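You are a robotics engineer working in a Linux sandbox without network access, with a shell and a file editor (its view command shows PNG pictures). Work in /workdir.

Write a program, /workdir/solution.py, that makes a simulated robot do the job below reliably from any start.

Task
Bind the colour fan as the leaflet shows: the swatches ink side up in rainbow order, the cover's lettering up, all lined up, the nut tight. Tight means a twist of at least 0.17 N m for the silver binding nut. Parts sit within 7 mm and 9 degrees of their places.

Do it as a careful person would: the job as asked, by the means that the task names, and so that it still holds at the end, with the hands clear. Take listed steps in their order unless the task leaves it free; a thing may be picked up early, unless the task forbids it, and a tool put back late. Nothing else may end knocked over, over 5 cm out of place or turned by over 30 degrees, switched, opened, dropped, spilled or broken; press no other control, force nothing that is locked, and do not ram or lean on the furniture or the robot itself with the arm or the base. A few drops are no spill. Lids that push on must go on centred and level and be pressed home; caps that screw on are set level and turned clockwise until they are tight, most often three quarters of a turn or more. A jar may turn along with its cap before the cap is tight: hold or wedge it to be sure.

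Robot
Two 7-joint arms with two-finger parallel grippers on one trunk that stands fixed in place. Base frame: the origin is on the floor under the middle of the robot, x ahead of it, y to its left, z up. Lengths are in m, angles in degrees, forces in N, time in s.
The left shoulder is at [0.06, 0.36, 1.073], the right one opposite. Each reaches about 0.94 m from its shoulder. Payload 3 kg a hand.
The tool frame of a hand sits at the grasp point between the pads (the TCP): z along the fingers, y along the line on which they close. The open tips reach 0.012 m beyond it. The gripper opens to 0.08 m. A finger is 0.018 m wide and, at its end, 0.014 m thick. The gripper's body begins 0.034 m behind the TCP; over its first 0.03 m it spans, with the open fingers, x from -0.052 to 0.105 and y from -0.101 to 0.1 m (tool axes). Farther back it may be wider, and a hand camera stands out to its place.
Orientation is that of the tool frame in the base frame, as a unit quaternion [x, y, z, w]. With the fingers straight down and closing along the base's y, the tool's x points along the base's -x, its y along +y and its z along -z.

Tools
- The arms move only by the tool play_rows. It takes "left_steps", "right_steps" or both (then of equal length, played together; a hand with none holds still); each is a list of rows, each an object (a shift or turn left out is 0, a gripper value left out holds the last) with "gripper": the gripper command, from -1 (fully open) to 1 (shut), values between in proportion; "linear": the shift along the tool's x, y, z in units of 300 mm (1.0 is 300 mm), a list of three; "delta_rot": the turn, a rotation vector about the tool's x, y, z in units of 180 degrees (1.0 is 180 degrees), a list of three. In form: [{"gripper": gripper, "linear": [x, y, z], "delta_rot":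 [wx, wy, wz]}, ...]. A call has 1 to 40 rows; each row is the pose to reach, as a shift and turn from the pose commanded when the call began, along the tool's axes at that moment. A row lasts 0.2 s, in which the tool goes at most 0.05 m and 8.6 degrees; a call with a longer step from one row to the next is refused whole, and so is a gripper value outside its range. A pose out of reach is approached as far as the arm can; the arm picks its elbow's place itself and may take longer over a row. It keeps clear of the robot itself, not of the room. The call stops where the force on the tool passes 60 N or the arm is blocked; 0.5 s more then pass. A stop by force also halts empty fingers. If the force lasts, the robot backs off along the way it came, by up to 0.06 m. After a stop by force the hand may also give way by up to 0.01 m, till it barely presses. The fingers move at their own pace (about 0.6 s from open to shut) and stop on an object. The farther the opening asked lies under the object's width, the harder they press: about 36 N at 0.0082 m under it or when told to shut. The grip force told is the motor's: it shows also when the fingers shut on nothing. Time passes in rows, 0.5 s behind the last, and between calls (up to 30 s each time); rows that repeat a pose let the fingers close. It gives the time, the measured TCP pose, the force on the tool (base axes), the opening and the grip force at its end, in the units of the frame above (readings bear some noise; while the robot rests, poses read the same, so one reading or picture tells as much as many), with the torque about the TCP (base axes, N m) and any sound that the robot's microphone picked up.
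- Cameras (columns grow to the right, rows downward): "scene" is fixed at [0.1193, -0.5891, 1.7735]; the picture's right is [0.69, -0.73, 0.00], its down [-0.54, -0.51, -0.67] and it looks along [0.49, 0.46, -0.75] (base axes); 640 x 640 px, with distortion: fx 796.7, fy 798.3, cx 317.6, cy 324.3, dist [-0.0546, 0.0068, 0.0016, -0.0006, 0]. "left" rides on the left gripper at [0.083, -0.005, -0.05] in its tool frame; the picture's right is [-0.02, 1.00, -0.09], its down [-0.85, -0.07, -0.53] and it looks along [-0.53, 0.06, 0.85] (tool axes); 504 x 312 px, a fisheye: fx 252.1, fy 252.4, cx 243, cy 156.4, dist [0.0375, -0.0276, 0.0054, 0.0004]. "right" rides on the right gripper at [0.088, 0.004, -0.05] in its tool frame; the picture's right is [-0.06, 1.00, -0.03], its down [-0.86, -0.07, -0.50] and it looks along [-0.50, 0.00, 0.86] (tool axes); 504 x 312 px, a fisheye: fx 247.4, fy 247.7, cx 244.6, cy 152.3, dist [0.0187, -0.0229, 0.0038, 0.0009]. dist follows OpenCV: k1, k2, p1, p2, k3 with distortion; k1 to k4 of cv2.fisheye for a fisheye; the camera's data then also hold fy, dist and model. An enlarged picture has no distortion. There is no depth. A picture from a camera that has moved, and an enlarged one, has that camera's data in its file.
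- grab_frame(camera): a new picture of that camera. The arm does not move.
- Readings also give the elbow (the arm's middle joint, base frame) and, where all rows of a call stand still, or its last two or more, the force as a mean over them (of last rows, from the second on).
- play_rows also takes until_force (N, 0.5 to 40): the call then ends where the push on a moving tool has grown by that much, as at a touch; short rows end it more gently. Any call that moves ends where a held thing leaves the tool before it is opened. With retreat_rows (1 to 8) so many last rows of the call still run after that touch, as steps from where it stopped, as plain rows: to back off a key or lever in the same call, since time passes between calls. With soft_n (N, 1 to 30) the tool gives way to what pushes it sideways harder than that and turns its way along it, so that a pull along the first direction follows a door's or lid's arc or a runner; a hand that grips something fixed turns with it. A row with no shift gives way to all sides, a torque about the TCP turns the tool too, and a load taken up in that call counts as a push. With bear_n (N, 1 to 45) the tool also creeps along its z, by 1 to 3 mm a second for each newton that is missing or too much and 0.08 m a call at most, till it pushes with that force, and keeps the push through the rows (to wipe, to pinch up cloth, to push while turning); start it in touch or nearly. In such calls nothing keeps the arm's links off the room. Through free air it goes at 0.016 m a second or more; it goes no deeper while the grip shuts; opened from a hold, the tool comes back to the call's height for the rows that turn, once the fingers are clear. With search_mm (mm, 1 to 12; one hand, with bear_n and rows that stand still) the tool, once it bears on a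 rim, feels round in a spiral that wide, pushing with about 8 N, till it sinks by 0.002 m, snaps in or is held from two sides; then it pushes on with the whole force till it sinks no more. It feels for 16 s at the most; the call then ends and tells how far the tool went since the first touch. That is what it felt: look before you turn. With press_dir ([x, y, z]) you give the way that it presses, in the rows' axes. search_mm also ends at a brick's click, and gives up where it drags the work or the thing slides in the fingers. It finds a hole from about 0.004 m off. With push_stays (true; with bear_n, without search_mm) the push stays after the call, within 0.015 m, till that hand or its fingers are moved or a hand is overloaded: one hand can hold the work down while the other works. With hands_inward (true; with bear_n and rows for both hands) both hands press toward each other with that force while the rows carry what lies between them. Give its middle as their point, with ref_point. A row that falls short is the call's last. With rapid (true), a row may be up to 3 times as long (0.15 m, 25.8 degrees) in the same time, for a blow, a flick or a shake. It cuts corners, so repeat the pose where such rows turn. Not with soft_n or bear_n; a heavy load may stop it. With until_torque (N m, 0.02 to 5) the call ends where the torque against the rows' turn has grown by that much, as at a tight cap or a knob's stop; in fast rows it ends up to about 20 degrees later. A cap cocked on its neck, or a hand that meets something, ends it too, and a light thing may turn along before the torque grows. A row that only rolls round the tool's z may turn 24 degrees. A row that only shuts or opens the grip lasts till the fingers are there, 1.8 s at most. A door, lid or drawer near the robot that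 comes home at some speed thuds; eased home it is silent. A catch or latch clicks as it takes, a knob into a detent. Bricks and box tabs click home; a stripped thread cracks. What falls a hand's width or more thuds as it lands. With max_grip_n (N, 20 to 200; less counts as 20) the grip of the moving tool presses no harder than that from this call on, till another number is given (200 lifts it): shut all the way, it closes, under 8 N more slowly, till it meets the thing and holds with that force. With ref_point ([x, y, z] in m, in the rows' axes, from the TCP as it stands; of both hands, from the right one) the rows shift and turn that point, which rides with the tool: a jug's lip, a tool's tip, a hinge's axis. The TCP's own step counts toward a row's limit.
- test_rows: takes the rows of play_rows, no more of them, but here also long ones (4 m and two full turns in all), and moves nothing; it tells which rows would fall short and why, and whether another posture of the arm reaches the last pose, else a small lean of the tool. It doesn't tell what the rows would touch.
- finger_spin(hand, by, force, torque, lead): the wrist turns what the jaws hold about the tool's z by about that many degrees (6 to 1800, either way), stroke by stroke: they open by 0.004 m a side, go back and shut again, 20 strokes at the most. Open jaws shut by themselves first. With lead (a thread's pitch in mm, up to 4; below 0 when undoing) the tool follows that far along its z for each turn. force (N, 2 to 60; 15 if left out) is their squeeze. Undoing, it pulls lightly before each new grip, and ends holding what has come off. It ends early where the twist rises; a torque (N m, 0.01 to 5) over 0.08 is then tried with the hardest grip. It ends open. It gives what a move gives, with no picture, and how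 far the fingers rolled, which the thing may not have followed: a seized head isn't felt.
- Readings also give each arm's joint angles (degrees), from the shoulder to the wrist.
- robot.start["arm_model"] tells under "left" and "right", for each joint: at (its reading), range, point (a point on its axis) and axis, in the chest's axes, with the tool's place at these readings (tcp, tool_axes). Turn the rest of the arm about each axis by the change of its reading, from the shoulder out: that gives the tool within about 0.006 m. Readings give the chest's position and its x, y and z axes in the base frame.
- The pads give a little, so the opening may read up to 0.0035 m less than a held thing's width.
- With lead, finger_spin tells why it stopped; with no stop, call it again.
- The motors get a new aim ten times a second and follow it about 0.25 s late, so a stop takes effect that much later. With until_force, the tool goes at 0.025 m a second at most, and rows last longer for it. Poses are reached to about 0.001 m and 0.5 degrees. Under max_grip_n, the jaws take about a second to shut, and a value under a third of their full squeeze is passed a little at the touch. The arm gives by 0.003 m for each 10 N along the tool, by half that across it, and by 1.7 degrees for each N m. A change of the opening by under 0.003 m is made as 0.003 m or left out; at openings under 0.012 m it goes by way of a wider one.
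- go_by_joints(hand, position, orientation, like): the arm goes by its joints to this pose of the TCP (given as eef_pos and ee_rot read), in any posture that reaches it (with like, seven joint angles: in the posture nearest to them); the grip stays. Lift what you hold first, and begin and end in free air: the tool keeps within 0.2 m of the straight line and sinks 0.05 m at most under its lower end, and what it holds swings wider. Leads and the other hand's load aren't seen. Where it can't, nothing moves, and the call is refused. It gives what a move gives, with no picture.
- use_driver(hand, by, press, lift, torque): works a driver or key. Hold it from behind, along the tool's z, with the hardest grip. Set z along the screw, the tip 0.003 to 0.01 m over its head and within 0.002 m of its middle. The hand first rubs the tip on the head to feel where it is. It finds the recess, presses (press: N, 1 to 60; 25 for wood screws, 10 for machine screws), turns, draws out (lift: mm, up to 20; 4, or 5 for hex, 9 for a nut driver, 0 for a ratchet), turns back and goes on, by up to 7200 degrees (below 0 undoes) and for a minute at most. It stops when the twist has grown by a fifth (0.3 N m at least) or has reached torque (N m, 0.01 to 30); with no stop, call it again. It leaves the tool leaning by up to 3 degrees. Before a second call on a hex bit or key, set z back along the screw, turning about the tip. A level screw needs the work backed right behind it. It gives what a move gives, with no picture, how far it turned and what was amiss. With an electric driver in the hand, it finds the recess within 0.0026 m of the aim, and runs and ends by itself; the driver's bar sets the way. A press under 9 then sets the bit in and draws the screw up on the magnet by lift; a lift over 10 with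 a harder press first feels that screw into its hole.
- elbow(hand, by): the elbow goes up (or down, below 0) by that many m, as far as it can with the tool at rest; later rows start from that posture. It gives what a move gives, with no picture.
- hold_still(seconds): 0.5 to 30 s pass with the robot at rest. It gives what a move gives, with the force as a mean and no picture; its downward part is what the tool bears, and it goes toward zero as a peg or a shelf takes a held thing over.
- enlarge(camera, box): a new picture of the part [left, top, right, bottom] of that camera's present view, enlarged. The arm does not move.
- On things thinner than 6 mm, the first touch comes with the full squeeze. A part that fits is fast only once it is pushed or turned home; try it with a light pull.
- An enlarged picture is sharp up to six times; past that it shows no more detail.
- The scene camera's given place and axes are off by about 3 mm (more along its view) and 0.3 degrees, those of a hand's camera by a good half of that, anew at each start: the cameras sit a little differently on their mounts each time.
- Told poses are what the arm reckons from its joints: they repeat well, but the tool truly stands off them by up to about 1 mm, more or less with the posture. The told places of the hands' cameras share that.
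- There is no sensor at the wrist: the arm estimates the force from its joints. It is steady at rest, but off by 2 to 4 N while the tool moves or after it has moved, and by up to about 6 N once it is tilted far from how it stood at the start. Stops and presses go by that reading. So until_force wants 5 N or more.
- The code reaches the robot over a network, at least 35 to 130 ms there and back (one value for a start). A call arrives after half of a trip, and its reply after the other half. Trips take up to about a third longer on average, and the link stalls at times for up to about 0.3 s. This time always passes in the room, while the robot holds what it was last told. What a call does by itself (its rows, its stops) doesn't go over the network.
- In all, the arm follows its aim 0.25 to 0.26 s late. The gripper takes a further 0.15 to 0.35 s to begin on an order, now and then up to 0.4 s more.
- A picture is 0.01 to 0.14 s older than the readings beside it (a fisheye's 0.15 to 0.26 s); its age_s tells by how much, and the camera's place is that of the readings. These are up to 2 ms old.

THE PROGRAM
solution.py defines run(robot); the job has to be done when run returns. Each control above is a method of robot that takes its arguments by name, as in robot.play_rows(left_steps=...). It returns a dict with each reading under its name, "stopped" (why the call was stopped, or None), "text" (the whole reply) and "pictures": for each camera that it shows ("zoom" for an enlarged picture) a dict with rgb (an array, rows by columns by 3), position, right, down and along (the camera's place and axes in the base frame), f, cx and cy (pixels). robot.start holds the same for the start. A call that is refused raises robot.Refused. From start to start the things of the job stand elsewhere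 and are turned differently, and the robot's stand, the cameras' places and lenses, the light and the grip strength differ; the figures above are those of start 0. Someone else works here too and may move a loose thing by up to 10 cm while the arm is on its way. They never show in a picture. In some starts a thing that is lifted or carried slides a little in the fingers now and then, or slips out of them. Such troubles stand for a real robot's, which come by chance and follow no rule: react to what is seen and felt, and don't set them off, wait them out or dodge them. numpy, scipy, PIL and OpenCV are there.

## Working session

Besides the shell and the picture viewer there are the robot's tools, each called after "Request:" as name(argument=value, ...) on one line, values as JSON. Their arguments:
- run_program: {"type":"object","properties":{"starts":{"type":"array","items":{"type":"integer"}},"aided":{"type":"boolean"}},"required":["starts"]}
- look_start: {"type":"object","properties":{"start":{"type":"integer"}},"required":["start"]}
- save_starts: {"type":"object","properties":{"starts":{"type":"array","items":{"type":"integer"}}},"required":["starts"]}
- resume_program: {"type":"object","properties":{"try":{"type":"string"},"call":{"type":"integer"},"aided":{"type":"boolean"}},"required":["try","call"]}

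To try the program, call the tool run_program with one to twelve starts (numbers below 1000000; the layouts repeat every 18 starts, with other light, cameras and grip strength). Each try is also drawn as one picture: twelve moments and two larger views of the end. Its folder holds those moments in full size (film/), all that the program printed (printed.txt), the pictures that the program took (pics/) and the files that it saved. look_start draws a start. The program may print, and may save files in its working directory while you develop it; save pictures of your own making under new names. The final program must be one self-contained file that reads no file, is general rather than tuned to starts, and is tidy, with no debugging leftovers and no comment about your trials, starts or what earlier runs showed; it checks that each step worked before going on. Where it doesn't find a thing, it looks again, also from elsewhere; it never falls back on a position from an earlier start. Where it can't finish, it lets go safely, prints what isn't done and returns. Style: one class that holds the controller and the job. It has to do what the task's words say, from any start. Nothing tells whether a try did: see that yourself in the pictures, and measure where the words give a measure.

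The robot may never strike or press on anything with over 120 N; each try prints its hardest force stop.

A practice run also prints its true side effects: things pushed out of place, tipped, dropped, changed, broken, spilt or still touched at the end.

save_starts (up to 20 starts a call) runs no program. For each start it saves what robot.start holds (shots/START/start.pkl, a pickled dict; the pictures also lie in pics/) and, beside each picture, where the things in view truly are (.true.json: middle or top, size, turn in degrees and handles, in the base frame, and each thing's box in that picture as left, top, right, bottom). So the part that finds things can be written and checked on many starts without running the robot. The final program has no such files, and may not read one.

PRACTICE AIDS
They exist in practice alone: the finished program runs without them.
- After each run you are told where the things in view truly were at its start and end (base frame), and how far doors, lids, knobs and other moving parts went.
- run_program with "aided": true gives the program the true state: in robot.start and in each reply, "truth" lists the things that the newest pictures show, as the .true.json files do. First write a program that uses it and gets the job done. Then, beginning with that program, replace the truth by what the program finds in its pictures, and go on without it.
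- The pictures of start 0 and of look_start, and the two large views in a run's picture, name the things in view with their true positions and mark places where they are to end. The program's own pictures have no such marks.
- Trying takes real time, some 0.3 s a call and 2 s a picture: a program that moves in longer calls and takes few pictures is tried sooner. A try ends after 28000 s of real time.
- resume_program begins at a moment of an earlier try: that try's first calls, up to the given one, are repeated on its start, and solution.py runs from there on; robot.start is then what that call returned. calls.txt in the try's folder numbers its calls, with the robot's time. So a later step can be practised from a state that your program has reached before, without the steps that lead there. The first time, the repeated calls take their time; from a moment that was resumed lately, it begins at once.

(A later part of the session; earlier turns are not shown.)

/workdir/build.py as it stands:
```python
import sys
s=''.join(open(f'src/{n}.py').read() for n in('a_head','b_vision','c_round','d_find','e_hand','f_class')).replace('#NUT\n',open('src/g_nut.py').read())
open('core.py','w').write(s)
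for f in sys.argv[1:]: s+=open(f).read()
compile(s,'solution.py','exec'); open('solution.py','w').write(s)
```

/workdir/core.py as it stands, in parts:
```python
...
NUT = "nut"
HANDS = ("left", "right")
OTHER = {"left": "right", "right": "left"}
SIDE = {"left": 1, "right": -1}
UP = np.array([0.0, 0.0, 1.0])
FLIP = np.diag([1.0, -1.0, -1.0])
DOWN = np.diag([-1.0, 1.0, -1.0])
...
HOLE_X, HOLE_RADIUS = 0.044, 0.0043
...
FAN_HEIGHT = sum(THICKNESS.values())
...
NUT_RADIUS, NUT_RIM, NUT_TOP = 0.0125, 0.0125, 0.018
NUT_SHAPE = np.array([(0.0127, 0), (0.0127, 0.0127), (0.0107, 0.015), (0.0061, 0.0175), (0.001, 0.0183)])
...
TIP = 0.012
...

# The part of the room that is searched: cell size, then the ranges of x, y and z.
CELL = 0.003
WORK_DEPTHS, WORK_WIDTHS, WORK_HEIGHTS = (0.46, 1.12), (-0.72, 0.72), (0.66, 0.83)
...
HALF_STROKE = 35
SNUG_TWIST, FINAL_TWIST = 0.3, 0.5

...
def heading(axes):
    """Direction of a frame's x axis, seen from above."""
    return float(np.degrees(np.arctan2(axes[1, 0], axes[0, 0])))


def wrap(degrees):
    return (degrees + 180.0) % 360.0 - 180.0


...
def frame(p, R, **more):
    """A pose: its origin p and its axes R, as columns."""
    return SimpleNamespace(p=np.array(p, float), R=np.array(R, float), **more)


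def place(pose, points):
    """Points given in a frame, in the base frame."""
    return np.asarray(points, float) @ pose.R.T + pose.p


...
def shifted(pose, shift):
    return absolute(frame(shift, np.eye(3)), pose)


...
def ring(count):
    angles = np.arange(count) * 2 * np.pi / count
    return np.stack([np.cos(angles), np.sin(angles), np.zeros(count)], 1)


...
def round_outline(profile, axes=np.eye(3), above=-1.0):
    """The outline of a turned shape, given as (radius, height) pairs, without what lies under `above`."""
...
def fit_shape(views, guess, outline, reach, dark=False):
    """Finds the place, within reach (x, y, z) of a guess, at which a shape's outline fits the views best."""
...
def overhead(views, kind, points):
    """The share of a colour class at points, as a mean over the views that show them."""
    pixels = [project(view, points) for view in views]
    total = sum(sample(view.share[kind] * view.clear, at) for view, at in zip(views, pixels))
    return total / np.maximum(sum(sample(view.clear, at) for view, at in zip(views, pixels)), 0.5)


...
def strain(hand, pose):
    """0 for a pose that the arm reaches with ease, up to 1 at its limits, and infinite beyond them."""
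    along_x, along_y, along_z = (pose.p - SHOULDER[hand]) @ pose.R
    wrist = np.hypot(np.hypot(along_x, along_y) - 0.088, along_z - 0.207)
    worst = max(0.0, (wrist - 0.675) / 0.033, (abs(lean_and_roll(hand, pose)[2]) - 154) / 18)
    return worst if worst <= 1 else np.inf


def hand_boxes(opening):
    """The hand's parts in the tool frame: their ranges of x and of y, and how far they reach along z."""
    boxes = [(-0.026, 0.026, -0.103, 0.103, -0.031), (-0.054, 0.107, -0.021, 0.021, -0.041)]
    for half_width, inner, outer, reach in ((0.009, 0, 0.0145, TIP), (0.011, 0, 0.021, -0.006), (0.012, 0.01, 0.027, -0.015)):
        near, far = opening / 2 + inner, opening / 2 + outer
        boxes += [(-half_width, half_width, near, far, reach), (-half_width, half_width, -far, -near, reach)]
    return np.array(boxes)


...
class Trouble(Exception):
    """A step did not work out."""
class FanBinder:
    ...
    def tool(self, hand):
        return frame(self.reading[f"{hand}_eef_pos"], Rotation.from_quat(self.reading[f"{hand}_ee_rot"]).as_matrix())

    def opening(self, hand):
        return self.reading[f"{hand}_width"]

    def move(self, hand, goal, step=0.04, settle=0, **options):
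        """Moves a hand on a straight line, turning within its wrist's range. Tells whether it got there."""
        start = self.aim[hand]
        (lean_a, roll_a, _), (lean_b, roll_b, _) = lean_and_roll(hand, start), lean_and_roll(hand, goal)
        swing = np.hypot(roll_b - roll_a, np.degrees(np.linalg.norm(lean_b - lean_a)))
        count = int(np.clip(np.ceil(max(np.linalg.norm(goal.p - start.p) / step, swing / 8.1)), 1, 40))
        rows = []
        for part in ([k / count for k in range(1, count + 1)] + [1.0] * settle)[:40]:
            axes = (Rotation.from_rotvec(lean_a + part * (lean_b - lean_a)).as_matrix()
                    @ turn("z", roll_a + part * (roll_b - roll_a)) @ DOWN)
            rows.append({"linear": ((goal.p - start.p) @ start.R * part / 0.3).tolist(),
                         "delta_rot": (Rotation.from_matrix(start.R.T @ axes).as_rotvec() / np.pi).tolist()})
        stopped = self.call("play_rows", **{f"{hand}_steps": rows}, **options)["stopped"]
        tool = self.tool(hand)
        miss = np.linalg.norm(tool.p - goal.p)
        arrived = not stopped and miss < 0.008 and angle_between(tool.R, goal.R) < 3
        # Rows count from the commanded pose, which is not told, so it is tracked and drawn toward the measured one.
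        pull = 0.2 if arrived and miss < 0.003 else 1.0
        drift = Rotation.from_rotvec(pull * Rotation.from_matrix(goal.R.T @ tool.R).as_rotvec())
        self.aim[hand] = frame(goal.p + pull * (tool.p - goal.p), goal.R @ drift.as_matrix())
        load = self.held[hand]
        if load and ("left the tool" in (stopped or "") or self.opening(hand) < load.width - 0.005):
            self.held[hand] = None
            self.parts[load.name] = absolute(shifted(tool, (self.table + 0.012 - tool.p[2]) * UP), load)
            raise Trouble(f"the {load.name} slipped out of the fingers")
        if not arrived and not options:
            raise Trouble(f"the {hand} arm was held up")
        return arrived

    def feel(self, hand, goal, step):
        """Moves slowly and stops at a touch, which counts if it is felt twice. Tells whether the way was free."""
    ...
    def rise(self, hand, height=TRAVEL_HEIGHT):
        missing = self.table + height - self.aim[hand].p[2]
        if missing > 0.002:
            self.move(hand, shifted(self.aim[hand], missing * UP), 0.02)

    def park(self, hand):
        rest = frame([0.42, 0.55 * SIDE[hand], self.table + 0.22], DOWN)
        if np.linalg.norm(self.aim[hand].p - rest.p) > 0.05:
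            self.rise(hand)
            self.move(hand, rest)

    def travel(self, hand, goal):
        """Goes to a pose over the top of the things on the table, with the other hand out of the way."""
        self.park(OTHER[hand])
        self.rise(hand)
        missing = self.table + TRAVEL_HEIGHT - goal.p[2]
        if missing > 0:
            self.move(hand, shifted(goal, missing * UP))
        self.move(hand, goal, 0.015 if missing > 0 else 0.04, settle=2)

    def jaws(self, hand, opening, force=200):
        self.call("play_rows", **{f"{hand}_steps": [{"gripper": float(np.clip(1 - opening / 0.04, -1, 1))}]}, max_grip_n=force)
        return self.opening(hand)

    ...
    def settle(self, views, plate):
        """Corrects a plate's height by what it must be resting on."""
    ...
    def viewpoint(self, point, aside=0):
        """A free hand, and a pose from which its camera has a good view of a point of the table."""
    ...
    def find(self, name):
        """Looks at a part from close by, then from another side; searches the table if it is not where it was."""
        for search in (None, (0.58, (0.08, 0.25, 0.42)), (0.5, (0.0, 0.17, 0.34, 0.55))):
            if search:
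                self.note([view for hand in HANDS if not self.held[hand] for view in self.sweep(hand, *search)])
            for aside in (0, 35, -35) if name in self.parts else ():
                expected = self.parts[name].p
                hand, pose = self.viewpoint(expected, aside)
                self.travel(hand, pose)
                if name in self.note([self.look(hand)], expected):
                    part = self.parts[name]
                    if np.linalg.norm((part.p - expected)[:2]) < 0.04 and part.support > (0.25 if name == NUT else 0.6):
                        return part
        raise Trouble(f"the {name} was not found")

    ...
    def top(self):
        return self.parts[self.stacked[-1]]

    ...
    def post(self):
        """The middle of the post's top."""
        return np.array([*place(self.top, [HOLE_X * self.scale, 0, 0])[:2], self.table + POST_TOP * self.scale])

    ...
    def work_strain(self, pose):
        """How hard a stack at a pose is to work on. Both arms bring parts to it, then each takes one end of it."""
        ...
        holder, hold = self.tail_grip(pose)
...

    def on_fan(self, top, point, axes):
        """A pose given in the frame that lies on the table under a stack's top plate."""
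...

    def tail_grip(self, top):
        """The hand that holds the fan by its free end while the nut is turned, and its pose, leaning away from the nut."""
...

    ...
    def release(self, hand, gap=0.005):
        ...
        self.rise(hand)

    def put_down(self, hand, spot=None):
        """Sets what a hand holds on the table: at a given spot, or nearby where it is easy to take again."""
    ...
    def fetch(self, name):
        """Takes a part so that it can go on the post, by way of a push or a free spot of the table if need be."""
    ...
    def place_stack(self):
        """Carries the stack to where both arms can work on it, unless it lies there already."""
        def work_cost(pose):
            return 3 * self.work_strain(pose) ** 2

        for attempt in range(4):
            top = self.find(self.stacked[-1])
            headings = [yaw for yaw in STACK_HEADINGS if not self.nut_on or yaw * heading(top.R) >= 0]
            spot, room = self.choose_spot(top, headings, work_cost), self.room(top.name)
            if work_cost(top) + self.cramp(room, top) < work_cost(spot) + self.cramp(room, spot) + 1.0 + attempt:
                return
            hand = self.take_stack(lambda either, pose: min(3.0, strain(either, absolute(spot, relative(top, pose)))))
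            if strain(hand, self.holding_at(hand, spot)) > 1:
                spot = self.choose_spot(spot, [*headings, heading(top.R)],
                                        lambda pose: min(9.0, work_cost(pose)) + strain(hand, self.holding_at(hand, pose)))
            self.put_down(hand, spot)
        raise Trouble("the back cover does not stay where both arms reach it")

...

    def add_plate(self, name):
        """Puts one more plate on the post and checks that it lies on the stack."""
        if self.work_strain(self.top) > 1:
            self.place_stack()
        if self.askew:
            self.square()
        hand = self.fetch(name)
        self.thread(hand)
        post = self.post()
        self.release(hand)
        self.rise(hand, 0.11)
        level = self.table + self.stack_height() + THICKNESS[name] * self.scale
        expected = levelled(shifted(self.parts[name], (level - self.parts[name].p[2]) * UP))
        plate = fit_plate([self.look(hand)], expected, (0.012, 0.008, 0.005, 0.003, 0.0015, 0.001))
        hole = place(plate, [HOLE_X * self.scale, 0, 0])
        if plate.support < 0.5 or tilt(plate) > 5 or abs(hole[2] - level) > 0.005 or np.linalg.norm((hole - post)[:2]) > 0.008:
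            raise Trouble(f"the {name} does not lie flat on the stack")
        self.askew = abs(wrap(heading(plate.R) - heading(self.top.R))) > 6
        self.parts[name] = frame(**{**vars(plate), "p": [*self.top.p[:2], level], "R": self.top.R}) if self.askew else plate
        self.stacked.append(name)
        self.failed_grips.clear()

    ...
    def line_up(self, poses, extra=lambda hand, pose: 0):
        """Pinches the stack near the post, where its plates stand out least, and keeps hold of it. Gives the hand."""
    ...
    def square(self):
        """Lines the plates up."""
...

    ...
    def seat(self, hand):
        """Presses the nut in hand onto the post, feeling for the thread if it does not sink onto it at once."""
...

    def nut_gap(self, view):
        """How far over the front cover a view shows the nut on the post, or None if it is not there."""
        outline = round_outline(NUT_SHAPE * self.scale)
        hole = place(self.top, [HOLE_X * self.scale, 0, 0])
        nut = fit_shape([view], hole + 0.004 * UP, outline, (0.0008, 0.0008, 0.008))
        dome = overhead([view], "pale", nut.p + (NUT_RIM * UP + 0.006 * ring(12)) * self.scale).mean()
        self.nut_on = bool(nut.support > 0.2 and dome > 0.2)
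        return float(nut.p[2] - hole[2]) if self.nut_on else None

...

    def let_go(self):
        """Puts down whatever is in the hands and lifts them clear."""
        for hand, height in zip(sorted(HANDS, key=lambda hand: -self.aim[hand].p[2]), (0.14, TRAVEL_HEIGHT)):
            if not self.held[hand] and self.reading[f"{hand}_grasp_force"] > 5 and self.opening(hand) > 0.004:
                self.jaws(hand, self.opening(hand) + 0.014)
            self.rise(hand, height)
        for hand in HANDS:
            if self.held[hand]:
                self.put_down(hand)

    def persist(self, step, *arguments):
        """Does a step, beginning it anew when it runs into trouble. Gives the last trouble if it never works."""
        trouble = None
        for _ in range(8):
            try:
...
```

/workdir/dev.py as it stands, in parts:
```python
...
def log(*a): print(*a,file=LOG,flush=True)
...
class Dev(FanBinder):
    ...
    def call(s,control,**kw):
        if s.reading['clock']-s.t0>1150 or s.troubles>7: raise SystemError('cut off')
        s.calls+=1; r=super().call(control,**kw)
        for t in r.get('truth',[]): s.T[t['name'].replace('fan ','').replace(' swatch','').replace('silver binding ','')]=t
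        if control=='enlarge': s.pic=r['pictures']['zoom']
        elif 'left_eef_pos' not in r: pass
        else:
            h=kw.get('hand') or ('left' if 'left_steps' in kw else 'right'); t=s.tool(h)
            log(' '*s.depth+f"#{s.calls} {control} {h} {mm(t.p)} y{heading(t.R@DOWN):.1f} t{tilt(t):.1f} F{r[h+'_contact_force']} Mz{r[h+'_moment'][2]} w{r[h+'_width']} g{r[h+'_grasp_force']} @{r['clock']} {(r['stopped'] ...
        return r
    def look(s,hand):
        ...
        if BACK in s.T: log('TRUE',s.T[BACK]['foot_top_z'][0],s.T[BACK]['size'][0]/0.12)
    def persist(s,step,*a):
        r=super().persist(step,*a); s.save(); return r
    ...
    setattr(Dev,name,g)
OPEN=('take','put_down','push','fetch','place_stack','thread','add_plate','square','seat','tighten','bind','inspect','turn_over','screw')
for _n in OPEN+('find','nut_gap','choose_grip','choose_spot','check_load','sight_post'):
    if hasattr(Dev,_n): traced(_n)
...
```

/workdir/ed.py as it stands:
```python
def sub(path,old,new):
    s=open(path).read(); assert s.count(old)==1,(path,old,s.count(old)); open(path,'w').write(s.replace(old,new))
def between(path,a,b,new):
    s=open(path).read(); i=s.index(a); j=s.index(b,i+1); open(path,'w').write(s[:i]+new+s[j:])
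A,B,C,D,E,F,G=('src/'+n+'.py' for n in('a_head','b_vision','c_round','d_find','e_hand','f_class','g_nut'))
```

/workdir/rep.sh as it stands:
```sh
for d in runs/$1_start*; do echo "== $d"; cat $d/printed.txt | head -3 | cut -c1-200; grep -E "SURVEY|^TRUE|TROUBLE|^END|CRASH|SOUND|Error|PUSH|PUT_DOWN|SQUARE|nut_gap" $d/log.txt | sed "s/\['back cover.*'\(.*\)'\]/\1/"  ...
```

```bash
cd /workdir; d=$(ls -d runs/* | tail -1); sed 's/play_rows //; s/ F\[.*@/ @/' $d/log.txt | cut -c1-400; cat $d/printed.txt | tail -3
```

```text
   J [163.7, -98.7, -94.4, 77.8, -85.8, 67.4, -36.0] [0.3821, -0.3689, 1.0189] 
   J [-14.5, -14.5, -13.6, 152.7, -5.2, 41.4, -23.8] [0.0539, 0.3779, 1.3991] 
#1 right [670.0 72.2 796.0] y95.3 t20.0 @657.7 
right hand would fall short: row 1 (row 1: joint 1, 2 at its end (1 is at the shoulder); short by 0.03 m and 0.0 degrees; another posture of the arm reaches the last pose)
#2 right [668.2 72.3 796.5] y95.3 t20.0 @658.5 
   J [163.6, -97.4, -96.0, 78.4, -84.4, 66.1, -35.8] [0.3831, -0.3699, 1.0239] 
#3 right [667.4 71.2 771.7] y94.9 t20.0 @660.6 
   J [163.7, -98.8, -97.7, 77.8, -85.7, 63.8, -35.6] [0.3811, -0.369, 1.0139] 
#4 right [667.2 70.3 767.9] y95.0 t20.0 @661.5 
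   J [163.7, -99.0, -98.0, 77.7, -85.8, 63.5, -35.8] [0.3811, -0.3689, 1.0119] right hand out of reach, approached as far as the arm can: row 2 (row 2: joint 1, 2 at its end (1 is at the shoulder); short by 0.005 m and 0.0 degrees)
#5 right [667.7 71.5 830.3] y95.3 t20.2 @662.9 
   J [163.4, -88.3, -101.1, 80.5, -74.6, 62.5, -35.8] [0.3857, -0.3729, 1.0661] 
#6 elbow right [667.6 71.6 829.9] y95.4 t20.1 @663.7  TEXT right hand out of reach, approached as far as the arm can: row 1
   J [163.5, -88.4, -101.1, 80.4, -74.7, 62.5, -35.8] [0.386, -0.372, 1.0658] right hand out of reach, approached as far as the arm can: row 1
#7 right [668.4 72.2 797.3] y94.8 t20.1 @664.9 
   J [163.7, -95.3, -98.2, 78.6, -81.9, 64.2, -35.4] [0.384, -0.3701, 1.0319] 
#8 right [666.9 70.9 773.4] y94.8 t20.1 @667.0 
   J [163.6, -99.4, -96.9, 77.8, -86.1, 64.7, -35.7] [0.3809, -0.369, 1.0119] 
#9 right [667.1 70.8 769.9] y94.8 t20.1 @667.9 
   J [163.7, -99.6, -97.1, 77.5, -86.1, 64.5, -35.9] [0.3799, -0.3678, 1.01] right hand out of reach, approached as far as the arm can: row 2 (row 2: joint 1, 2 at its end (1 is at the shoulder); short by 0.004 m and 0.0 degrees)
#10 right [667.9 71.3 829.6] y94.8 t20.1 @669.3 
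   J [163.6, -87.4, -102.2, 80.6, -73.6, 61.7, -35.4] [0.3858, -0.3719, 1.0698] 
#11 elbow right [667.5 71.6 829.7] y94.8 t20.1 @670.4  TEXT 
   J [162.4, -98.3, -90.9, 80.2, -86.9, 70.8, -34.0] [0.3831, -0.376, 1.026] 
#12 right [668.1 72.3 797.4] y95.0 t20.0 @671.5 
   J [163.4, -96.6, -96.7, 78.9, -84.1, 65.2, -35.0] [0.3832, -0.3708, 1.0269] 
#13 right [667.5 70.8 772.9] y95.0 t20.0 @673.6 
   J [163.6, -98.8, -97.6, 77.9, -85.8, 63.9, -35.6] [0.381, -0.3691, 1.0139] 
#14 right [666.6 70.9 767.0] y95.0 t20.0 @674.8 
   J [163.7, -99.2, -98.0, 77.8, -86.0, 63.5, -35.7] [0.3809, -0.3691, 1.0109] right hand out of reach, approached as far as the arm can: row 3 (row 3: joint 1, 2 at its end (1 is at the shoulder); short by 0.004 m and 0.0 degrees)
#15 right [667.9 71.1 830.0] y95.4 t20.0 @676.1 
   J [163.6, -87.9, -101.6, 80.4, -74.1, 62.3, -35.9] [0.386, -0.3721, 1.0682] 
#16 right [421.5 -551.9 958.2] y-0.1 t0.4 @680.4 
   J [52.4, -65.0, -77.0, 146.2, -65.2, 76.5, 18.6] [-0.046, -0.6298, 1.2231] 
#17 elbow right [421.6 -551.4 958.2] y0.0 t0.4 @681.7  TEXT 
   J [44.5, -42.8, -73.3, 148.4, -49.6, 58.7, 8.4] [-0.025, -0.5549, 1.3211] 
#18 go_by_joints right [419.7 -549.8 960.4] y0.2 t0.4 @684.5  TEXT 
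   J [-27.6, -14.4, -0.2, 152.9, -0.1, 41.2, -27.9] [0.0609, -0.3611, 1.4] 
#19 right [669.4 71.6 830.5] y94.7 t20.1 @688.7 
   J [13.4, 51.9, 24.2, 84.5, -0.3, 38.7, -66.8] [0.3389, -0.259, 1.209] 
#20 right [669.7 71.2 797.7] y94.8 t20.3 @689.8 
   J [13.9, 55.5, 23.8, 83.4, -0.8, 36.1, -67.5] [0.3459, -0.2552, 1.19] 
#21 right [669.2 71.8 772.6] y94.9 t20.2 @691.8 
   J [14.6, 58.3, 23.1, 82.3, -1.4, 34.0, -67.9] [0.3509, -0.2508, 1.1738] 
#22 right [669.2 72.1 757.0] y94.9 t20.2 @693.3 
   J [14.9, 60.3, 22.9, 81.2, -1.6, 33.2, -68.1] [0.3528, -0.249, 1.1639] 
#23 right [669.3 71.8 830.6] y94.9 t20.2 @694.7 
   J [13.2, 51.7, 24.5, 85.1, -0.8, 37.7, -66.6] [0.3388, -0.26, 1.2102] 
```

```bash
cd /workdir && cat > e.py <<'E'
from ed import *
sub(A,'\n# The part of the room','REST_JOINTS = [-28, -14, 0, 153, 0, 41, -28]\n\n# The part of the room')
sub(A,'SNUG_TWIST, FINAL_TWIST = 0.3, 0.5','SNUG_TWIST, FINAL_TWIST = 0.35, 0.45')
sub(E,'def hand_boxes','''def gripper_command(opening):
    return {"gripper": float(np.clip(1 - opening / 0.04, -1, 1))}


def hand_boxes''')
sub(F,'[{"gripper": float(np.clip(1 - opening / 0.04, -1, 1))}]}, max_grip_n=force)','[gripper_command(opening)]})')
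sub(F,'def jaws(self, hand, opening, force=200)','def jaws(self, hand, opening)')
sub(F,'arrived = not stopped and miss < 0.008 and angle','arrived = not stopped and miss < 0.008 + 0.02 * length and angle')
sub(F,'''        count = int(np.clip(np.ceil(max(np.linalg.norm(goal.p - start.p) / step, swing / 8.1)), 1, 40))''','''        length = np.linalg.norm(goal.p - start.p)
        count = int(np.clip(np.ceil(max(length / step, swing / 8.1)), 1, 40))''')
between(F,'    def park','    def travel','''    def park(self, hand):
        """Takes a hand to its rest, and sets the arm's posture right, since that wanders over many moves."""
        rest = frame([0.42, 0.55 * SIDE[hand], self.table + 0.22], DOWN)
        if np.linalg.norm(self.aim[hand].p - rest.p) > 0.05:
            self.rise(hand)
            self.move(hand, rest)
        if self.posture_error(hand) > 20 and not self.held[hand]:
            self.call("go_by_joints", hand=hand, position=rest.p.tolist(), orientation=[0, 1, 0, 0], like=REST_JOINTS)
            self.aim[hand] = self.tool(hand)

    def posture_error(self, hand):
        """How far the upper arm is rolled from where the elbow points straight up."""
        return abs(self.reading[f"{hand}_joint angles"][2])

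''')
sub(F,'''                hand, pose = self.viewpoint(expected, aside)
''','''                hand, pose = self.viewpoint(expected, aside)
                if self.posture_error(hand) > 45:
                    self.park(hand)
''')
between(F,'    def let_go','    def persist','''    def let_go(self):
        """Opens fingers that hold the fan, lifts the hands clear and puts down what they carry."""
        for hand in HANDS:
            if not self.held[hand] and self.reading[f"{hand}_grasp_force"] > 5 and self.opening(hand) > 0.004:
                self.jaws(hand, self.opening(hand) + 0.01)
        upper, lower = sorted(HANDS, key=lambda hand: -self.aim[hand].p[2])
        if np.linalg.norm(self.aim[upper].p - self.aim[lower].p) < 0.25:
            self.park(upper)
        for hand in (lower, upper):
            self.rise(hand)
            if self.held[hand]:
                self.put_down(hand)

''')
s=open(G).read(); s=s[:s.index('    def nut_gap')]+'''    def nut_is_on(self):
        """Finds the stack and looks whether the nut is on its post."""
        hole = place(self.find(self.top.name), [HOLE_X * self.scale, 0, 0])
        nut = fit_shape([self.last_view], hole + 0.005 * UP, round_outline(NUT_SHAPE * self.scale), (0.0016, 0.0016, 0.0072))
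        dome = overhead([self.last_view], "pale", nut.p + (NUT_RIM * UP + 0.006 * ring(12)) * self.scale).mean()
        self.nut_on = bool(nut.support > 0.2 and dome > 0.2)
        return self.nut_on

    def roll(self, hand, degrees, step=23.5, regrip=False, **options):
        """Turns a hand about its own axis, clockwise as seen from above. Tells whether a twist stopped it."""
        count = max(1, int(np.ceil(abs(degrees) / step)))
        rows = [{"delta_rot": [0, 0, float(degrees) * k / count / 180]} for k in range(1, count + 1)]
        if regrip:
            rows = [gripper_command(2 * NUT_RADIUS * self.scale + 0.009), *rows, rows[-1], {**rows[-1], **gripper_command(0.012)}]
        stopped = self.call("play_rows", **{f"{hand}_steps": rows}, **options)["stopped"]
        self.aim[hand] = self.tool(hand)
        if stopped and "torque" not in stopped:
            raise Trouble(f"the {hand} hand was held up")
        return bool(stopped)

    def screw(self, hand, middle):
        """Runs the nut down in quick strokes, then tightens it in slow ones until it no longer gives."""
        def off_middle():
            return wrap(heading(self.tool(hand).R) - heading(middle.R))

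        firm = 0
        for _ in range(55):
            self.roll(hand, off_middle() - HALF_STROKE, regrip=True)
            if abs(self.opening(hand) - 2 * NUT_RADIUS * self.scale) > 0.004:
                raise Trouble("the fingers missed the nut")
            step, twist = (4, FINAL_TWIST) if firm else (18, SNUG_TWIST)
            firm = firm + 1 if self.roll(hand, 2 * HALF_STROKE, step, until_torque=twist) else 0
            tight = firm >= 3 and off_middle() > HALF_STROKE - 10
            if tight or np.linalg.norm(self.tool(hand).p - middle.p) > 0.002:
                self.jaws(hand, 2 * NUT_RADIUS * self.scale + 0.012)
                self.move(hand, middle)
            if tight:
                return
        raise Trouble("the nut does not get tight")

    def sight_cover(self, hand, middle):
        """Looks at the front cover from over the nut."""
        self.move(hand, shifted(middle, 0.045 * UP), settle=1)
        return self.settle([self.look(hand)], self.top)

    def nut_gap(self, hand, middle):
        """Feels with shut fingers how far over the front cover the nut sits."""
        self.jaws(hand, 0.0)
        self.move(hand, shifted(middle, 0.028 * UP), 0.01)
        self.feel(hand, shifted(middle, 0.008 * UP), 0.002)
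        return self.tool(hand).p[2] - TIP - self.table - (FAN_HEIGHT + NUT_TOP) * self.scale

    def tighten(self):
        """One hand lines the fan up and holds it while the other turns the nut."""
        holder, hold = self.tail_grip(self.top)
        hand = OTHER[holder]
        self.line_up([hold], lambda either, pose: 0 if either == holder else np.inf)
        middle = self.on_fan(self.top, [HOLE_X * self.scale, 0, FAN_HEIGHT * self.scale + TIP + 0.004], FLIP)
        self.jaws(hand, 2 * NUT_RADIUS * self.scale + 0.018)
        cover = self.sight_cover(hand, middle)
        if cover.support > 0.4:
            middle.p[:2] = place(cover, [HOLE_X * self.scale, 0, 0])[:2]
        self.move(hand, shifted(middle, 0.03 * UP), 0.01)
        if not self.feel(hand, middle, 0.004):
            raise Trouble("the fingers did not get beside the nut")
        self.screw(hand, middle)
        cover = self.sight_cover(hand, middle)
        if cover.support > 0.4 and abs(cover.R[:, 0] @ self.tool(holder).R[:, 1]) > np.sin(np.radians(4)):
            raise Trouble("the front cover turned along with the nut")
        if abs(self.nut_gap(hand, middle)) > 0.003:
            raise Trouble("the nut does not sit on the front cover")
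        self.let_go()

    def bind(self):
        """Puts the nut on the post and tightens it on the lined-up plates."""
        if not self.nut_is_on():
            self.prepare_stack()
            hand = self.fetch(NUT)
            self.seat(hand)
            self.release(hand)
            if not self.nut_is_on():
                raise Trouble("the nut did not stay on the post")
        self.place_stack()
        self.tighten()

'''
open(G,'w').write(s)
sub(F,'''    def add_plate(self, name):
        """Puts one more plate on the post and checks that it lies on the stack."""
        if self.work_strain(self.top) > 1:
            self.place_stack()
        if self.askew:
            self.square()
''','''    def prepare_stack(self):
        if self.work_strain(self.top) > 1:
            self.place_stack()
        if self.askew:
            self.square()

    def add_plate(self, name):
        """Puts one more plate on the post and checks that it lies on the stack."""
        self.prepare_stack()
''')
sub(F,'lambda either, pose: min(3.0, strain(either','lambda either, pose: min(5.0, strain(either')
sub('dev.py',"'bind','inspect',","'bind',")
sub('dev.py',"('find','nut_gap',","('find','nut_gap','nut_is_on','sight_cover',")
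sub('dev.py',"@{r['clock']} {(r['stopped'] or '')[:200]}\"","J{r[h+'_joint angles'][2]:.0f} @{r['clock']} {(r['stopped'] or '')[:200]}\"+''.join(' SHORT '+l for l in r['text'].split('\\n') if 'out of reach' in l)+\"\"")
E
python3 e.py && python3 build.py dev.py && sed -i 's/|SQUARE|nut_gap/|SQUARE|nut_gap|SHORT/' rep.sh
```

```text
(no output)
```

Request:
run_program(starts=[1,4], aided=true)

```text
start 1: the program ran to its end; ended at 688 s after 461 calls; force stops 0; side effects: none; picture: runs/032_start1/film.png
truly, at the start (base frame, m): fan back cover middle [0.598, -0.114, 0.754], turned -64.0 degrees; purple swatch middle [0.715, -0.125, 0.746], turned -21.0 degrees; blue swatch middle [0.596, 0.393, 0.746], turned 19.0 degrees; teal swatch middle [0.663, 0.2, 0.733], turned 19.0 degrees; green swatch middle [0.731, -0.189, 0.746], turned -1.0 degrees; yellow swatch middle [0.618, 0.33, 0.746], turned 19.0 degrees; orange swatch middle [0.729, -0.256, 0.746], turned -1.0 degrees; red swatch middle [0.641, 0.267, 0.746], turned 20.0 degrees; fan front cover middle [0.732, -0.041, 0.747], turned -13.0 degrees; silver binding nut middle [0.611, -0.322, 0.74], turned -1.0 degrees; drying rack middle [0.602, 0.349, 0.738], turned -89.0 degrees; drying rack middle [0.716, -0.137, 0.738], turned -103.0 degrees
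truly, at the end (base frame, m): fan back cover middle [0.588, -0.118, 0.754], turned -99.0 degrees; purple swatch middle [0.588, -0.119, 0.742], turned -99.0 degrees; blue swatch middle [0.588, -0.119, 0.745], turned -98.0 degrees; teal swatch middle [0.588, -0.119, 0.748], turned -98.0 degrees; green swatch middle [0.588, -0.119, 0.751], turned -98.0 degrees; yellow swatch middle [0.588, -0.119, 0.754], turned -98.0 degrees; orange swatch middle [0.588, -0.119, 0.757], turned -98.0 degrees; red swatch middle [0.592, -0.119, 0.759], turned -94.0 degrees; fan front cover middle [0.59, -0.119, 0.763], turned -95.0 degrees; silver binding nut middle [0.595, -0.075, 0.774], turned 14.0 degrees; drying rack middle [0.602, 0.351, 0.738], turned -89.0 degrees

start 4: the program ran to its end; ended at 589 s after 383 calls; force stops 0; side effects: sf purple on the floor; picture: runs/032_start4/film.png
truly, at the start (base frame, m): fan back cover middle [0.625, 0.208, 0.766], turned -126.0 degrees; purple swatch middle [0.787, -0.162, 0.759], turned -21.0 degrees; blue swatch middle [0.821, 0.35, 0.756], turned -14.0 degrees; teal swatch middle [0.771, 0.16, 0.744], turned -13.0 degrees; green swatch middle [0.788, -0.221, 0.759], turned -11.0 degrees; yellow swatch middle [0.805, 0.287, 0.759], turned -14.0 degrees; orange swatch middle [0.775, -0.285, 0.754], turned -8.0 degrees; red swatch middle [0.789, 0.224, 0.759], turned -14.0 degrees; fan front cover middle [0.813, -0.094, 0.759], turned -11.0 degrees; silver binding nut middle [0.698, 0.08, 0.752], turned -172.0 degrees; drying rack middle [0.782, -0.146, 0.75], turned -98.0 degrees; drying rack middle [0.775, 0.319, 0.75], turned -92.0 degrees
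truly, at the end (base frame, m): fan back cover middle [0.596, 0.138, 0.766], turned 70.0 degrees; purple swatch middle [-0.045, 0.521, 0.004], turned 109.0 degrees; blue swatch middle [0.821, 0.35, 0.756], turned -14.0 degrees; teal swatch middle [0.771, 0.16, 0.744], turned -13.0 degrees; green swatch middle [0.788, -0.222, 0.759], turned -11.0 degrees; yellow swatch middle [0.805, 0.287, 0.759], turned -14.0 degrees; orange swatch middle [0.775, -0.287, 0.753], turned -8.0 degrees; red swatch middle [0.789, 0.224, 0.759], turned -14.0 degrees; fan front cover middle [0.813, -0.094, 0.759], turned -11.0 degrees; silver binding nut middle [0.698, 0.08, 0.752], turned -172.0 degrees
Stopped because the purple was not found. Not done: adding the purple, adding the blue, adding the teal, adding the green, adding the yellow, adding the orange, adding the red, adding the front cover, binding the fan with the nut.
```

```bash
cd /workdir; bash rep.sh 032
```

```text
== runs/032_start1
SURVEY 0.7330386249264799 0.9840381991183101 {'left': '[2.2 -0.1 -1.3]', 'right': '[-0.4 1.2 0.7]'} []
TRUE 0.732 0.9916666666666667
 PUT_DOWN right <back cover[586.0 -117.0 740.9] h103.0 t0.0>
  PUT_DOWN right <front cover[586.0 -108.0 765.5] h96.0 t0.0>
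  nut_gap -> 0.0001754 v93 
END 687.6 1555 15 front cover
== runs/032_start4
Stopped because the purple was not found. Not done: adding the purple, adding the blue, adding the teal, adding the green, adding the yellow, adding the orange, adding the red, adding the front cover,
SURVEY 0.7442574484194886 1.0366158324750185 {'left': '[-3.4 -0.3 -0.2]', 'right': '[-0.5 -2.4 1.1]'} []
TRUE 0.742 1.0416666666666667
 PUT_DOWN left <back cover[595.0 135.0 752.6] h-110.0 t0.0>
  PUT_DOWN right
TROUBLE thread the stack is not where it was # 90 v 21
PUT_DOWN right
  #122 play_rows right [571.0 -73.8 874.1] y49.0 t0.3 F[-0.5, 0.6, -0.7] Mz0.17 w0.0296 g0.1 J13 @212.6 stopped in row 14 (right hand): the held thing
TROUBLE thread the purple slipped out of the fingers # 122 v 27
  #145 play_rows right [531.9 -199.9 898.2] y36.1 t0.2 F[-1.3, 1.4, 0.5] Mz-0.04 w0.0296 g0.1 J9 @247.1 stopped in row 10 (right hand): the held thing
TROUBLE thread the purple slipped out of the fingers # 145 v 33
   #164 play_rows right [523.6 -10.1 864.6] y53.6 t0.3 F[-0.8, 1.1, -0.3] Mz0.01 w0.0293 g0.1 J15 @268.4 stopped in row 5 (right hand): the held thing
TROUBLE find the purple slipped out of the fingers # 164 v 38
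TROUBLE find the purple was not found # 219 v 61
TROUBLE find the purple was not found # 273 v 84
TROUBLE find the purple was not found # 328 v 107
TROUBLE find the purple was not found # 382 v 130
END 588.7 459 40 ['back cover']
```

```bash
cd /workdir && cat > lg.sh <<'E'
# lg.sh RUNDIR FROM TO : compact log between two calls
sed -n "/#$2 /,/#$3 /p" runs/$1/log.txt | sed 's/play_rows //; s/ Mz[^ ]*//; s/stopped in row \([0-9]*\) ([a-z ]*): the/STOP\1/; s/^ *//' | cut -c1-${4:-135}
E
bash lg.sh 032_start4 73 165 | grep -vE "^#.* (left|right) .* g0\.[0-9] " | head -80
```

```text
#73 right [636.5 131.3 815.1] y70.6 t0.3 F[-1.0, -0.4, -2.1] w0.0407 g50.0 J24 @123.8 
check_load -> v16 v16 <purple[7.6 0.1 8.9] h0.1 t0.0 sup=0.985>
#75 right [556.6 159.6 814.8] y70.6 t0.3 F[-0.6, 0.2, -1.0] w0.0407 g50.4 J27 @125.5 
check_load -> v17 v17 <purple[7.6 0.1 8.9] h0.1 t0.0 sup=0.981>
#77 right [556.7 159.2 834.0] y70.6 t0.2 F[0.1, 0.0, -1.7] w0.0407 g50.1 J27 @126.3 
#78 right [420.1 -549.0 964.4] y0.0 t0.2 F[-0.6, 0.1, -2.3] w0.0407 g49.5 J3 @131.4 
find -> <back cover[594.4 139.3 752.6] h-109.7 t0.0 sup=0.948> v18 true [0.596, 0.138, 0.766] -110.0 0
#82 right [636.7 133.3 834.4] y70.2 t0.3 F[0.1, -0.3, 0.2] w0.0407 g49.7 J25 @142.5 
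#83 right [636.3 132.9 814.2] y70.0 t0.2 F[-1.7, 0.6, 0.3] w0.0407 g49.8 J25 @144.6 
check_load -> v19 v19 <purple[7.6 0.1 8.9] h0.1 t0.1 sup=0.994>
#85 right [557.5 159.6 814.4] y70.5 t0.1 F[-0.9, -0.1, -0.9] w0.0407 g50.0 J26 @146.2 
check_load -> v20 v20 <purple[7.6 0.1 8.9] h0.1 t0.0 sup=0.963>
#87 right [557.7 160.1 834.4] y70.5 t0.1 F[-1.0, -0.3, -0.6] w0.0407 g50.1 J26 @147.4 
#88 right [420.2 -551.2 963.6] y0.1 t0.0 F[1.1, 1.2, -2.0] w0.0407 g50.1 J1 @151.8 
find -> <back cover[594.1 139.1 752.6] h-109.7 t0.0 sup=0.932> v21 true [0.596, 0.138, 0.766] -110.0 0
TROUBLE thread the stack is not where it was # 90 v 21
PUT_DOWN right
choose_spot -> <purple[568.0 -522.0 747.4] h-119.9 t0.0> v21 
#92 right [572.7 -515.0 833.3] y60.3 t0.3 F[0.1, 0.2, -0.2] w0.0407 g50.3 J9 @160.9 
#93 right [571.8 -515.4 800.6] y60.3 t0.3 F[-0.6, 1.6, 0.4] w0.0407 g49.7 J8 @162.5 
#94 right [572.5 -516.2 754.5] y60.3 t0.3 F[-0.1, 0.7, -1.3] w0.0407 g49.9 J6 @166.7 STOP17 force on the tool changed by as much as was
#95 right [572.0 -515.3 754.6] y60.3 t0.3 F[-1.6, 0.9, -1.3] w0.0407 g50.0 J6 @167.9 STOP2 force on the tool changed by as much as was 
#96 right [572.3 -515.5 754.3] y60.2 t0.0 F[-1.5, 1.2, -0.6] w0.0407 g49.8 J6 @169.2 STOP2 force on the tool changed by as much as was 
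ADD_PLATE purple
FETCH purple
find -> <purple[567.1 -520.2 748.8] h-120.2 t3.1 sup=0.985> v22 true [0.569, -0.521, 0.744] -120.0 0
choose_grip -> <[-9.2 0.0 4.0] h0.0 t0.0 cos=2.23 ope=0.0495 right> v22 
TAKE <purple[567.1 -520.2 748.8] h-120.2 t3.1 sup=0.985> <[-9.2 0.0 4.0] h0.0 t0.0 cos=2.23 ope=0.0495 right>
#108 right [571.5 -514.7 754.2] y60.0 t0.1 F[-0.2, 0.5, -0.8] w0.0407 g50.5 J6 @186.6 
#109 right [571.6 -515.2 766.4] y60.0 t0.1 F[0.2, 1.4, -1.0] w0.0407 g50.3 J6 @187.9 
#110 right [571.2 -515.5 833.7] y60.0 t0.3 F[-2.0, 0.8, -2.0] w0.0407 g49.8 J8 @189.3 
take -> right v23 
check_load -> v24 v24 <purple[7.8 0.0 9.0] h-0.0 t0.2 sup=0.962>
fetch -> right v24 
THREAD right
#112 right [635.8 131.9 835.7] y70.0 t0.2 F[-0.2, 1.2, -0.5] w0.0407 g50.0 J16 @193.3 
#113 right [636.2 132.0 814.8] y70.6 t0.1 F[-0.4, 0.5, -1.8] w0.0407 g50.2 J16 @194.8 
check_load -> v25 v25 <purple[7.8 0.1 8.9] h-0.0 t0.1 sup=0.989>
#115 right [556.9 160.3 814.2] y70.5 t0.1 F[0.0, 0.9, -1.4] w0.0407 g50.0 J16 @196.4 
check_load -> v26 v26 <purple[7.8 0.1 8.9] h-0.0 t0.1 sup=0.98>
#117 right [557.0 160.5 834.5] y70.5 t0.2 F[-0.9, 0.2, -1.7] w0.0407 g50.1 J17 @197.5 
#118 right [420.4 -549.0 964.4] y0.0 t0.3 F[-0.8, 2.2, -1.0] w0.0407 g49.9 J-13 @202.6 
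find -> <back cover[594.7 138.8 752.6] h-109.6 t0.0 sup=0.949> v27 true [0.596, 0.138, 0.766] -110.0 0
TROUBLE thread the purple slipped out of the fingers # 122 v 27
ADD_PLATE purple
FETCH purple
find -> <purple[556.3 -118.3 747.4] h-132.9 t0.0 sup=0.987> v28 true [0.558, -0.117, 0.744] -133.0 0
choose_grip -> <[-9.2 0.0 4.0] h0.0 t0.0 cos=1.9 ope=0.0495 right> v28 
TAKE <purple[556.3 -118.3 747.4] h-132.9 t0.0 sup=0.987> <[-9.2 0.0 4.0] h0.0 t0.0 cos=1.9 ope=0.0495 right>
#131 right [561.0 -112.2 754.2] y46.9 t0.2 F[-1.7, 1.7, -0.8] w0.0407 g49.9 J8 @224.2 
#132 right [560.8 -112.1 766.4] y46.8 t0.2 F[-0.5, -0.1, -0.9] w0.0407 g50.2 J9 @225.6 
#133 right [560.9 -112.5 834.3] y46.9 t0.2 F[1.3, 0.6, -1.7] w0.0407 g50.2 J12 @226.9 
take -> right v29 
check_load -> v30 v30 <purple[7.5 0.1 8.9] h-0.3 t0.2 sup=0.994>
fetch -> right v30 
THREAD right
#135 right [636.2 131.8 833.1] y70.2 t0.2 F[-1.6, 0.8, 0.1] w0.0407 g50.1 J16 @229.1 
#136 right [636.4 131.5 813.9] y70.0 t0.1 F[-0.8, 0.4, -1.3] w0.0407 g50.2 J15 @230.5 
check_load -> v31 v31 <purple[7.4 0.1 8.9] h-0.2 t0.2 sup=0.985>
#138 right [557.2 159.7 813.0] y70.2 t0.2 F[-1.5, 0.0, -0.2] w0.0407 g49.8 J16 @232.1 
check_load -> v32 v32 <purple[7.5 0.1 8.9] h-0.3 t0.2 sup=0.963>
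#140 right [557.4 159.9 834.1] y70.0 t0.3 F[-0.6, 0.6, -1.1] w0.0407 g50.2 J16 @233.2 
#141 right [421.2 -550.2 965.7] y-0.0 t0.3 F[0.2, 1.0, -0.6] w0.0407 g50.3 J-14 @237.8 
find -> <back cover[594.4 138.8 752.6] h-109.6 t0.0 sup=0.947> v33 true [0.596, 0.138, 0.766] -110.0 0
TROUBLE thread the purple slipped out of the fingers # 145 v 33
ADD_PLATE purple
FETCH purple
find -> <purple[514.7 -238.8 748.0] h-147.4 t0.6 sup=0.869> v34 true [0.516, -0.24, 0.744] -147.0 0
choose_grip -> <[-6.1 0.0 4.0] h0.0 t0.0 cos=1.65 ope=0.0495 right> v34 
TAKE <purple[514.7 -238.8 748.0] h-147.4 t0.6 sup=0.869> <[-6.1 0.0 4.0] h0.0 t0.0 cos=1.65 ope=0.0495 right>
#154 right [518.8 -237.6 754.0] y33.0 t0.1 F[-0.8, -0.3, -1.6] w0.0407 g49.8 J4 @257.7 
#155 right [518.4 -237.9 765.8] y32.9 t0.1 F[-1.3, -0.1, -3.5] w0.0407 g49.7 J4 @259.1 
#156 right [518.1 -237.9 834.3] y32.9 t0.1 F[-0.1, 0.7, 0.2] w0.0407 g50.2 J7 @260.4 
take -> right v35 
check_load -> v36 v36 <purple[4.4 0.1 9.0] h0.1 t0.1 sup=0.988>
fetch -> right v36 
THREAD right
#158 right [636.1 127.9 835.1] y70.3 t0.2 F[-0.9, 0.7, -0.1] w0.0407 g50.5 J16 @263.1 
#159 right [635.5 128.5 815.2] y70.3 t0.2 F[0.6, 0.5, -0.9] w0.0407 g50.6 J15 @264.4 
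check_load -> v37 v37 <purple[4.4 0.1 9.0] h0.1 t0.1 sup=0.982>
```

```bash
cd /workdir && sed -n '/^BIND/,$p' runs/032_start1/log.txt | grep -vE "^ *#|check_load" | cut -c1-150; tail -32 runs/032_start1/log.txt | head -22 | sed 's/play_rows //' | cut -c1-130; grep -c go_by runs/032_start1/log.txt
```

```text
BIND
  find -> <front cover[589.8 -117.1 765.5] h103.1 t0.0 sup=0.989> v82 true [0.591, -0.117, 0.763] 103.0 0
 nut_is_on -> False v82 
 FETCH nut
  find -> <nut[608.8 -321.6 733.0] h0.0 t0.0 sup=0.484> v83 true [0.611, -0.322, 0.74] 179.0 0
  choose_grip -> <[0.0 0.0 14.5] h0.0 t0.0 cos=0.69 ope=0.0406 right> v83 
  TAKE <nut[608.8 -321.6 733.0] h0.0 t0.0 sup=0.484> <[0.0 0.0 14.5] h0.0 t0.0 cos=0.69 ope=0.0406 right>
  take -> right v84 
 fetch -> right v85 
 SEAT right
  sight_post -> [581.0 -74.1 775.7] v87 <front cover[591.1 -115.5 764.9] h103.1 t0.7 sup=0.829>[581.3 -73.3 764.8]
  find -> <front cover[610.7 -109.1 765.5] h131.5 t0.0 sup=0.815> v89 true [0.612, -0.108, 0.763] 132.0 0
 nut_is_on -> True v89 
 PLACE_STACK
  find -> <front cover[610.2 -108.7 765.5] h131.7 t0.0 sup=0.798> v90 true [0.612, -0.108, 0.763] 132.0 0
  choose_spot -> <front cover[586.0 -108.0 765.5] h96.0 t0.0> v90 
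  choose_grip -> <[-6.7 7.5 15.9] h-48.3 t14.0 cos=2.78 ope=0.076 right> v90 
  PUT_DOWN right <front cover[586.0 -108.0 765.5] h96.0 t0.0>
  find -> <front cover[585.1 -110.3 765.5] h96.0 t0.0 sup=0.852> v91 true [0.586, -0.11, 0.763] 96.0 0
  choose_spot -> <front cover[586.0 -108.0 765.5] h96.0 t0.0> v91 
 TIGHTEN
  choose_grip -> <[5.2 -49.8 16.5] h-84.0 t20.0 cos=4.9 ope=0.076 right> v91 
  sight_cover -> <front cover[584.8 -108.5 765.5] h95.3 t0.0 sup=0.971> v92 
  SCREW left <[580.8 -65.4 781.5] h96.0 t0.0>
  sight_cover -> <front cover[588.2 -108.0 765.5] h96.6 t0.0 sup=0.869> v93 
  nut_gap -> 0.0001754 v93 
SAVED 459 front cover
SAVED 459 front cover
SAVED 459 front cover
SAVED 461 front cover
END 687.6 1555 15 ['back cover', 'purple', 'blue', 'teal', 'green', 'yellow', 'orange', 'red', 'front cover']
   #436 left [581.8 -64.9 780.5] y-48.8 t0.1 F[0.3, 0.5, -1.2] Mz-0.08 w0.0235 g41.2 J13 @642.6 
   #437 left [581.3 -65.2 780.6] y-119.1 t0.0 F[0.9, 2.0, 0.4] Mz-0.02 w0.0235 g41.0 J25 @644.4 
   #438 left [581.8 -64.8 781.1] y-49.0 t0.1 F[-0.8, 1.3, 0.8] Mz-0.13 w0.0232 g41.1 J13 @647.2 
   #439 left [581.8 -64.4 780.8] y-112.6 t0.1 F[-1.0, 3.3, -0.6] Mz-0.46 w0.0232 g41.2 J24 @648.8 stopped in row 4 (left hand): th
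   #440 left [582.3 -64.5 780.9] y-48.1 t0.0 F[1.7, 2.8, -0.2] Mz-0.27 w0.0235 g41.0 J12 @651.8 
   #441 left [582.2 -64.4 781.0] y-51.8 t0.1 F[-0.2, 2.0, 1.0] Mz0.0 w0.0235 g40.9 J13 @652.8 stopped in row 3 (left hand): the to
   #442 left [582.5 -64.5 781.0] y-48.5 t0.1 F[-0.8, 1.8, 0.4] Mz-0.21 w0.0237 g40.8 J12 @655.1 
   #443 left [582.8 -63.9 781.0] y-76.8 t0.2 F[-0.7, 2.9, 1.5] Mz-0.64 w0.0232 g41.2 J18 @658.2 stopped in row 9 (left hand): the 
   #444 left [583.6 -64.6 780.7] y-75.7 t0.2 F[0.5, 2.0, 0.7] Mz-0.1 w0.0361 g0.0 J17 @659.4 
   #445 left [581.7 -65.2 781.4] y-83.4 t0.2 F[0.4, 2.1, -0.6] Mz0.01 w0.0361 g0.0 J19 @660.2 
   #446 left [582.0 -64.6 781.7] y-48.8 t0.2 F[1.6, 4.4, 0.8] Mz-0.26 w0.0232 g40.7 J12 @662.5 
   #447 left [582.4 -64.6 781.7] y-50.6 t0.3 F[-0.4, 2.0, 0.3] Mz-0.19 w0.0232 g41.2 J12 @663.5 stopped in row 2 (left hand): the 
   #448 left [582.5 -64.9 782.3] y-49.7 t0.3 F[0.8, 0.5, 0.8] Mz-0.11 w0.0361 g0.0 J12 @664.7 
   #449 left [580.8 -65.2 781.4] y-83.4 t0.1 F[0.5, 2.0, 0.3] Mz-0.11 w0.0361 g0.1 J19 @666.3 
   #450 left [581.1 -65.5 827.0] y-83.1 t0.1 F[0.4, -0.6, -2.4] Mz-0.22 w0.0361 g0.0 J20 @667.5 
  sight_cover -> <front cover[588.2 -108.0 765.5] h96.6 t0.0 sup=0.869> v93 
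   #452 left [581.1 -65.4 826.9] y-83.7 t0.1 F[1.7, -0.6, -1.6] Mz-0.12 w0.0 g30.4 J20 @668.8 
   #453 left [580.9 -65.9 809.8] y-83.7 t0.1 F[1.6, 1.5, 1.4] Mz-0.05 w0.0 g29.7 J20 @669.7 
   #454 left [581.1 -65.5 795.4] y-83.7 t0.1 F[0.5, 0.5, 0.2] Mz0.0 w0.0 g30.0 J19 @672.6 stopped in row 11 (left hand): the force
   #455 left [581.1 -65.6 795.4] y-83.7 t0.1 F[0.6, 0.6, -0.1] Mz-0.06 w0.0 g29.5 J19 @673.7 stopped in row 3 (left hand): the for
  nut_gap -> 0.0001754 v93 
  #456 right [589.2 -161.3 749.8] y93.7 t19.6 F[-1.9, 0.7, 0.3] Mz-0.17 w0.0495 g0.1 J31 @675.1 
4
```

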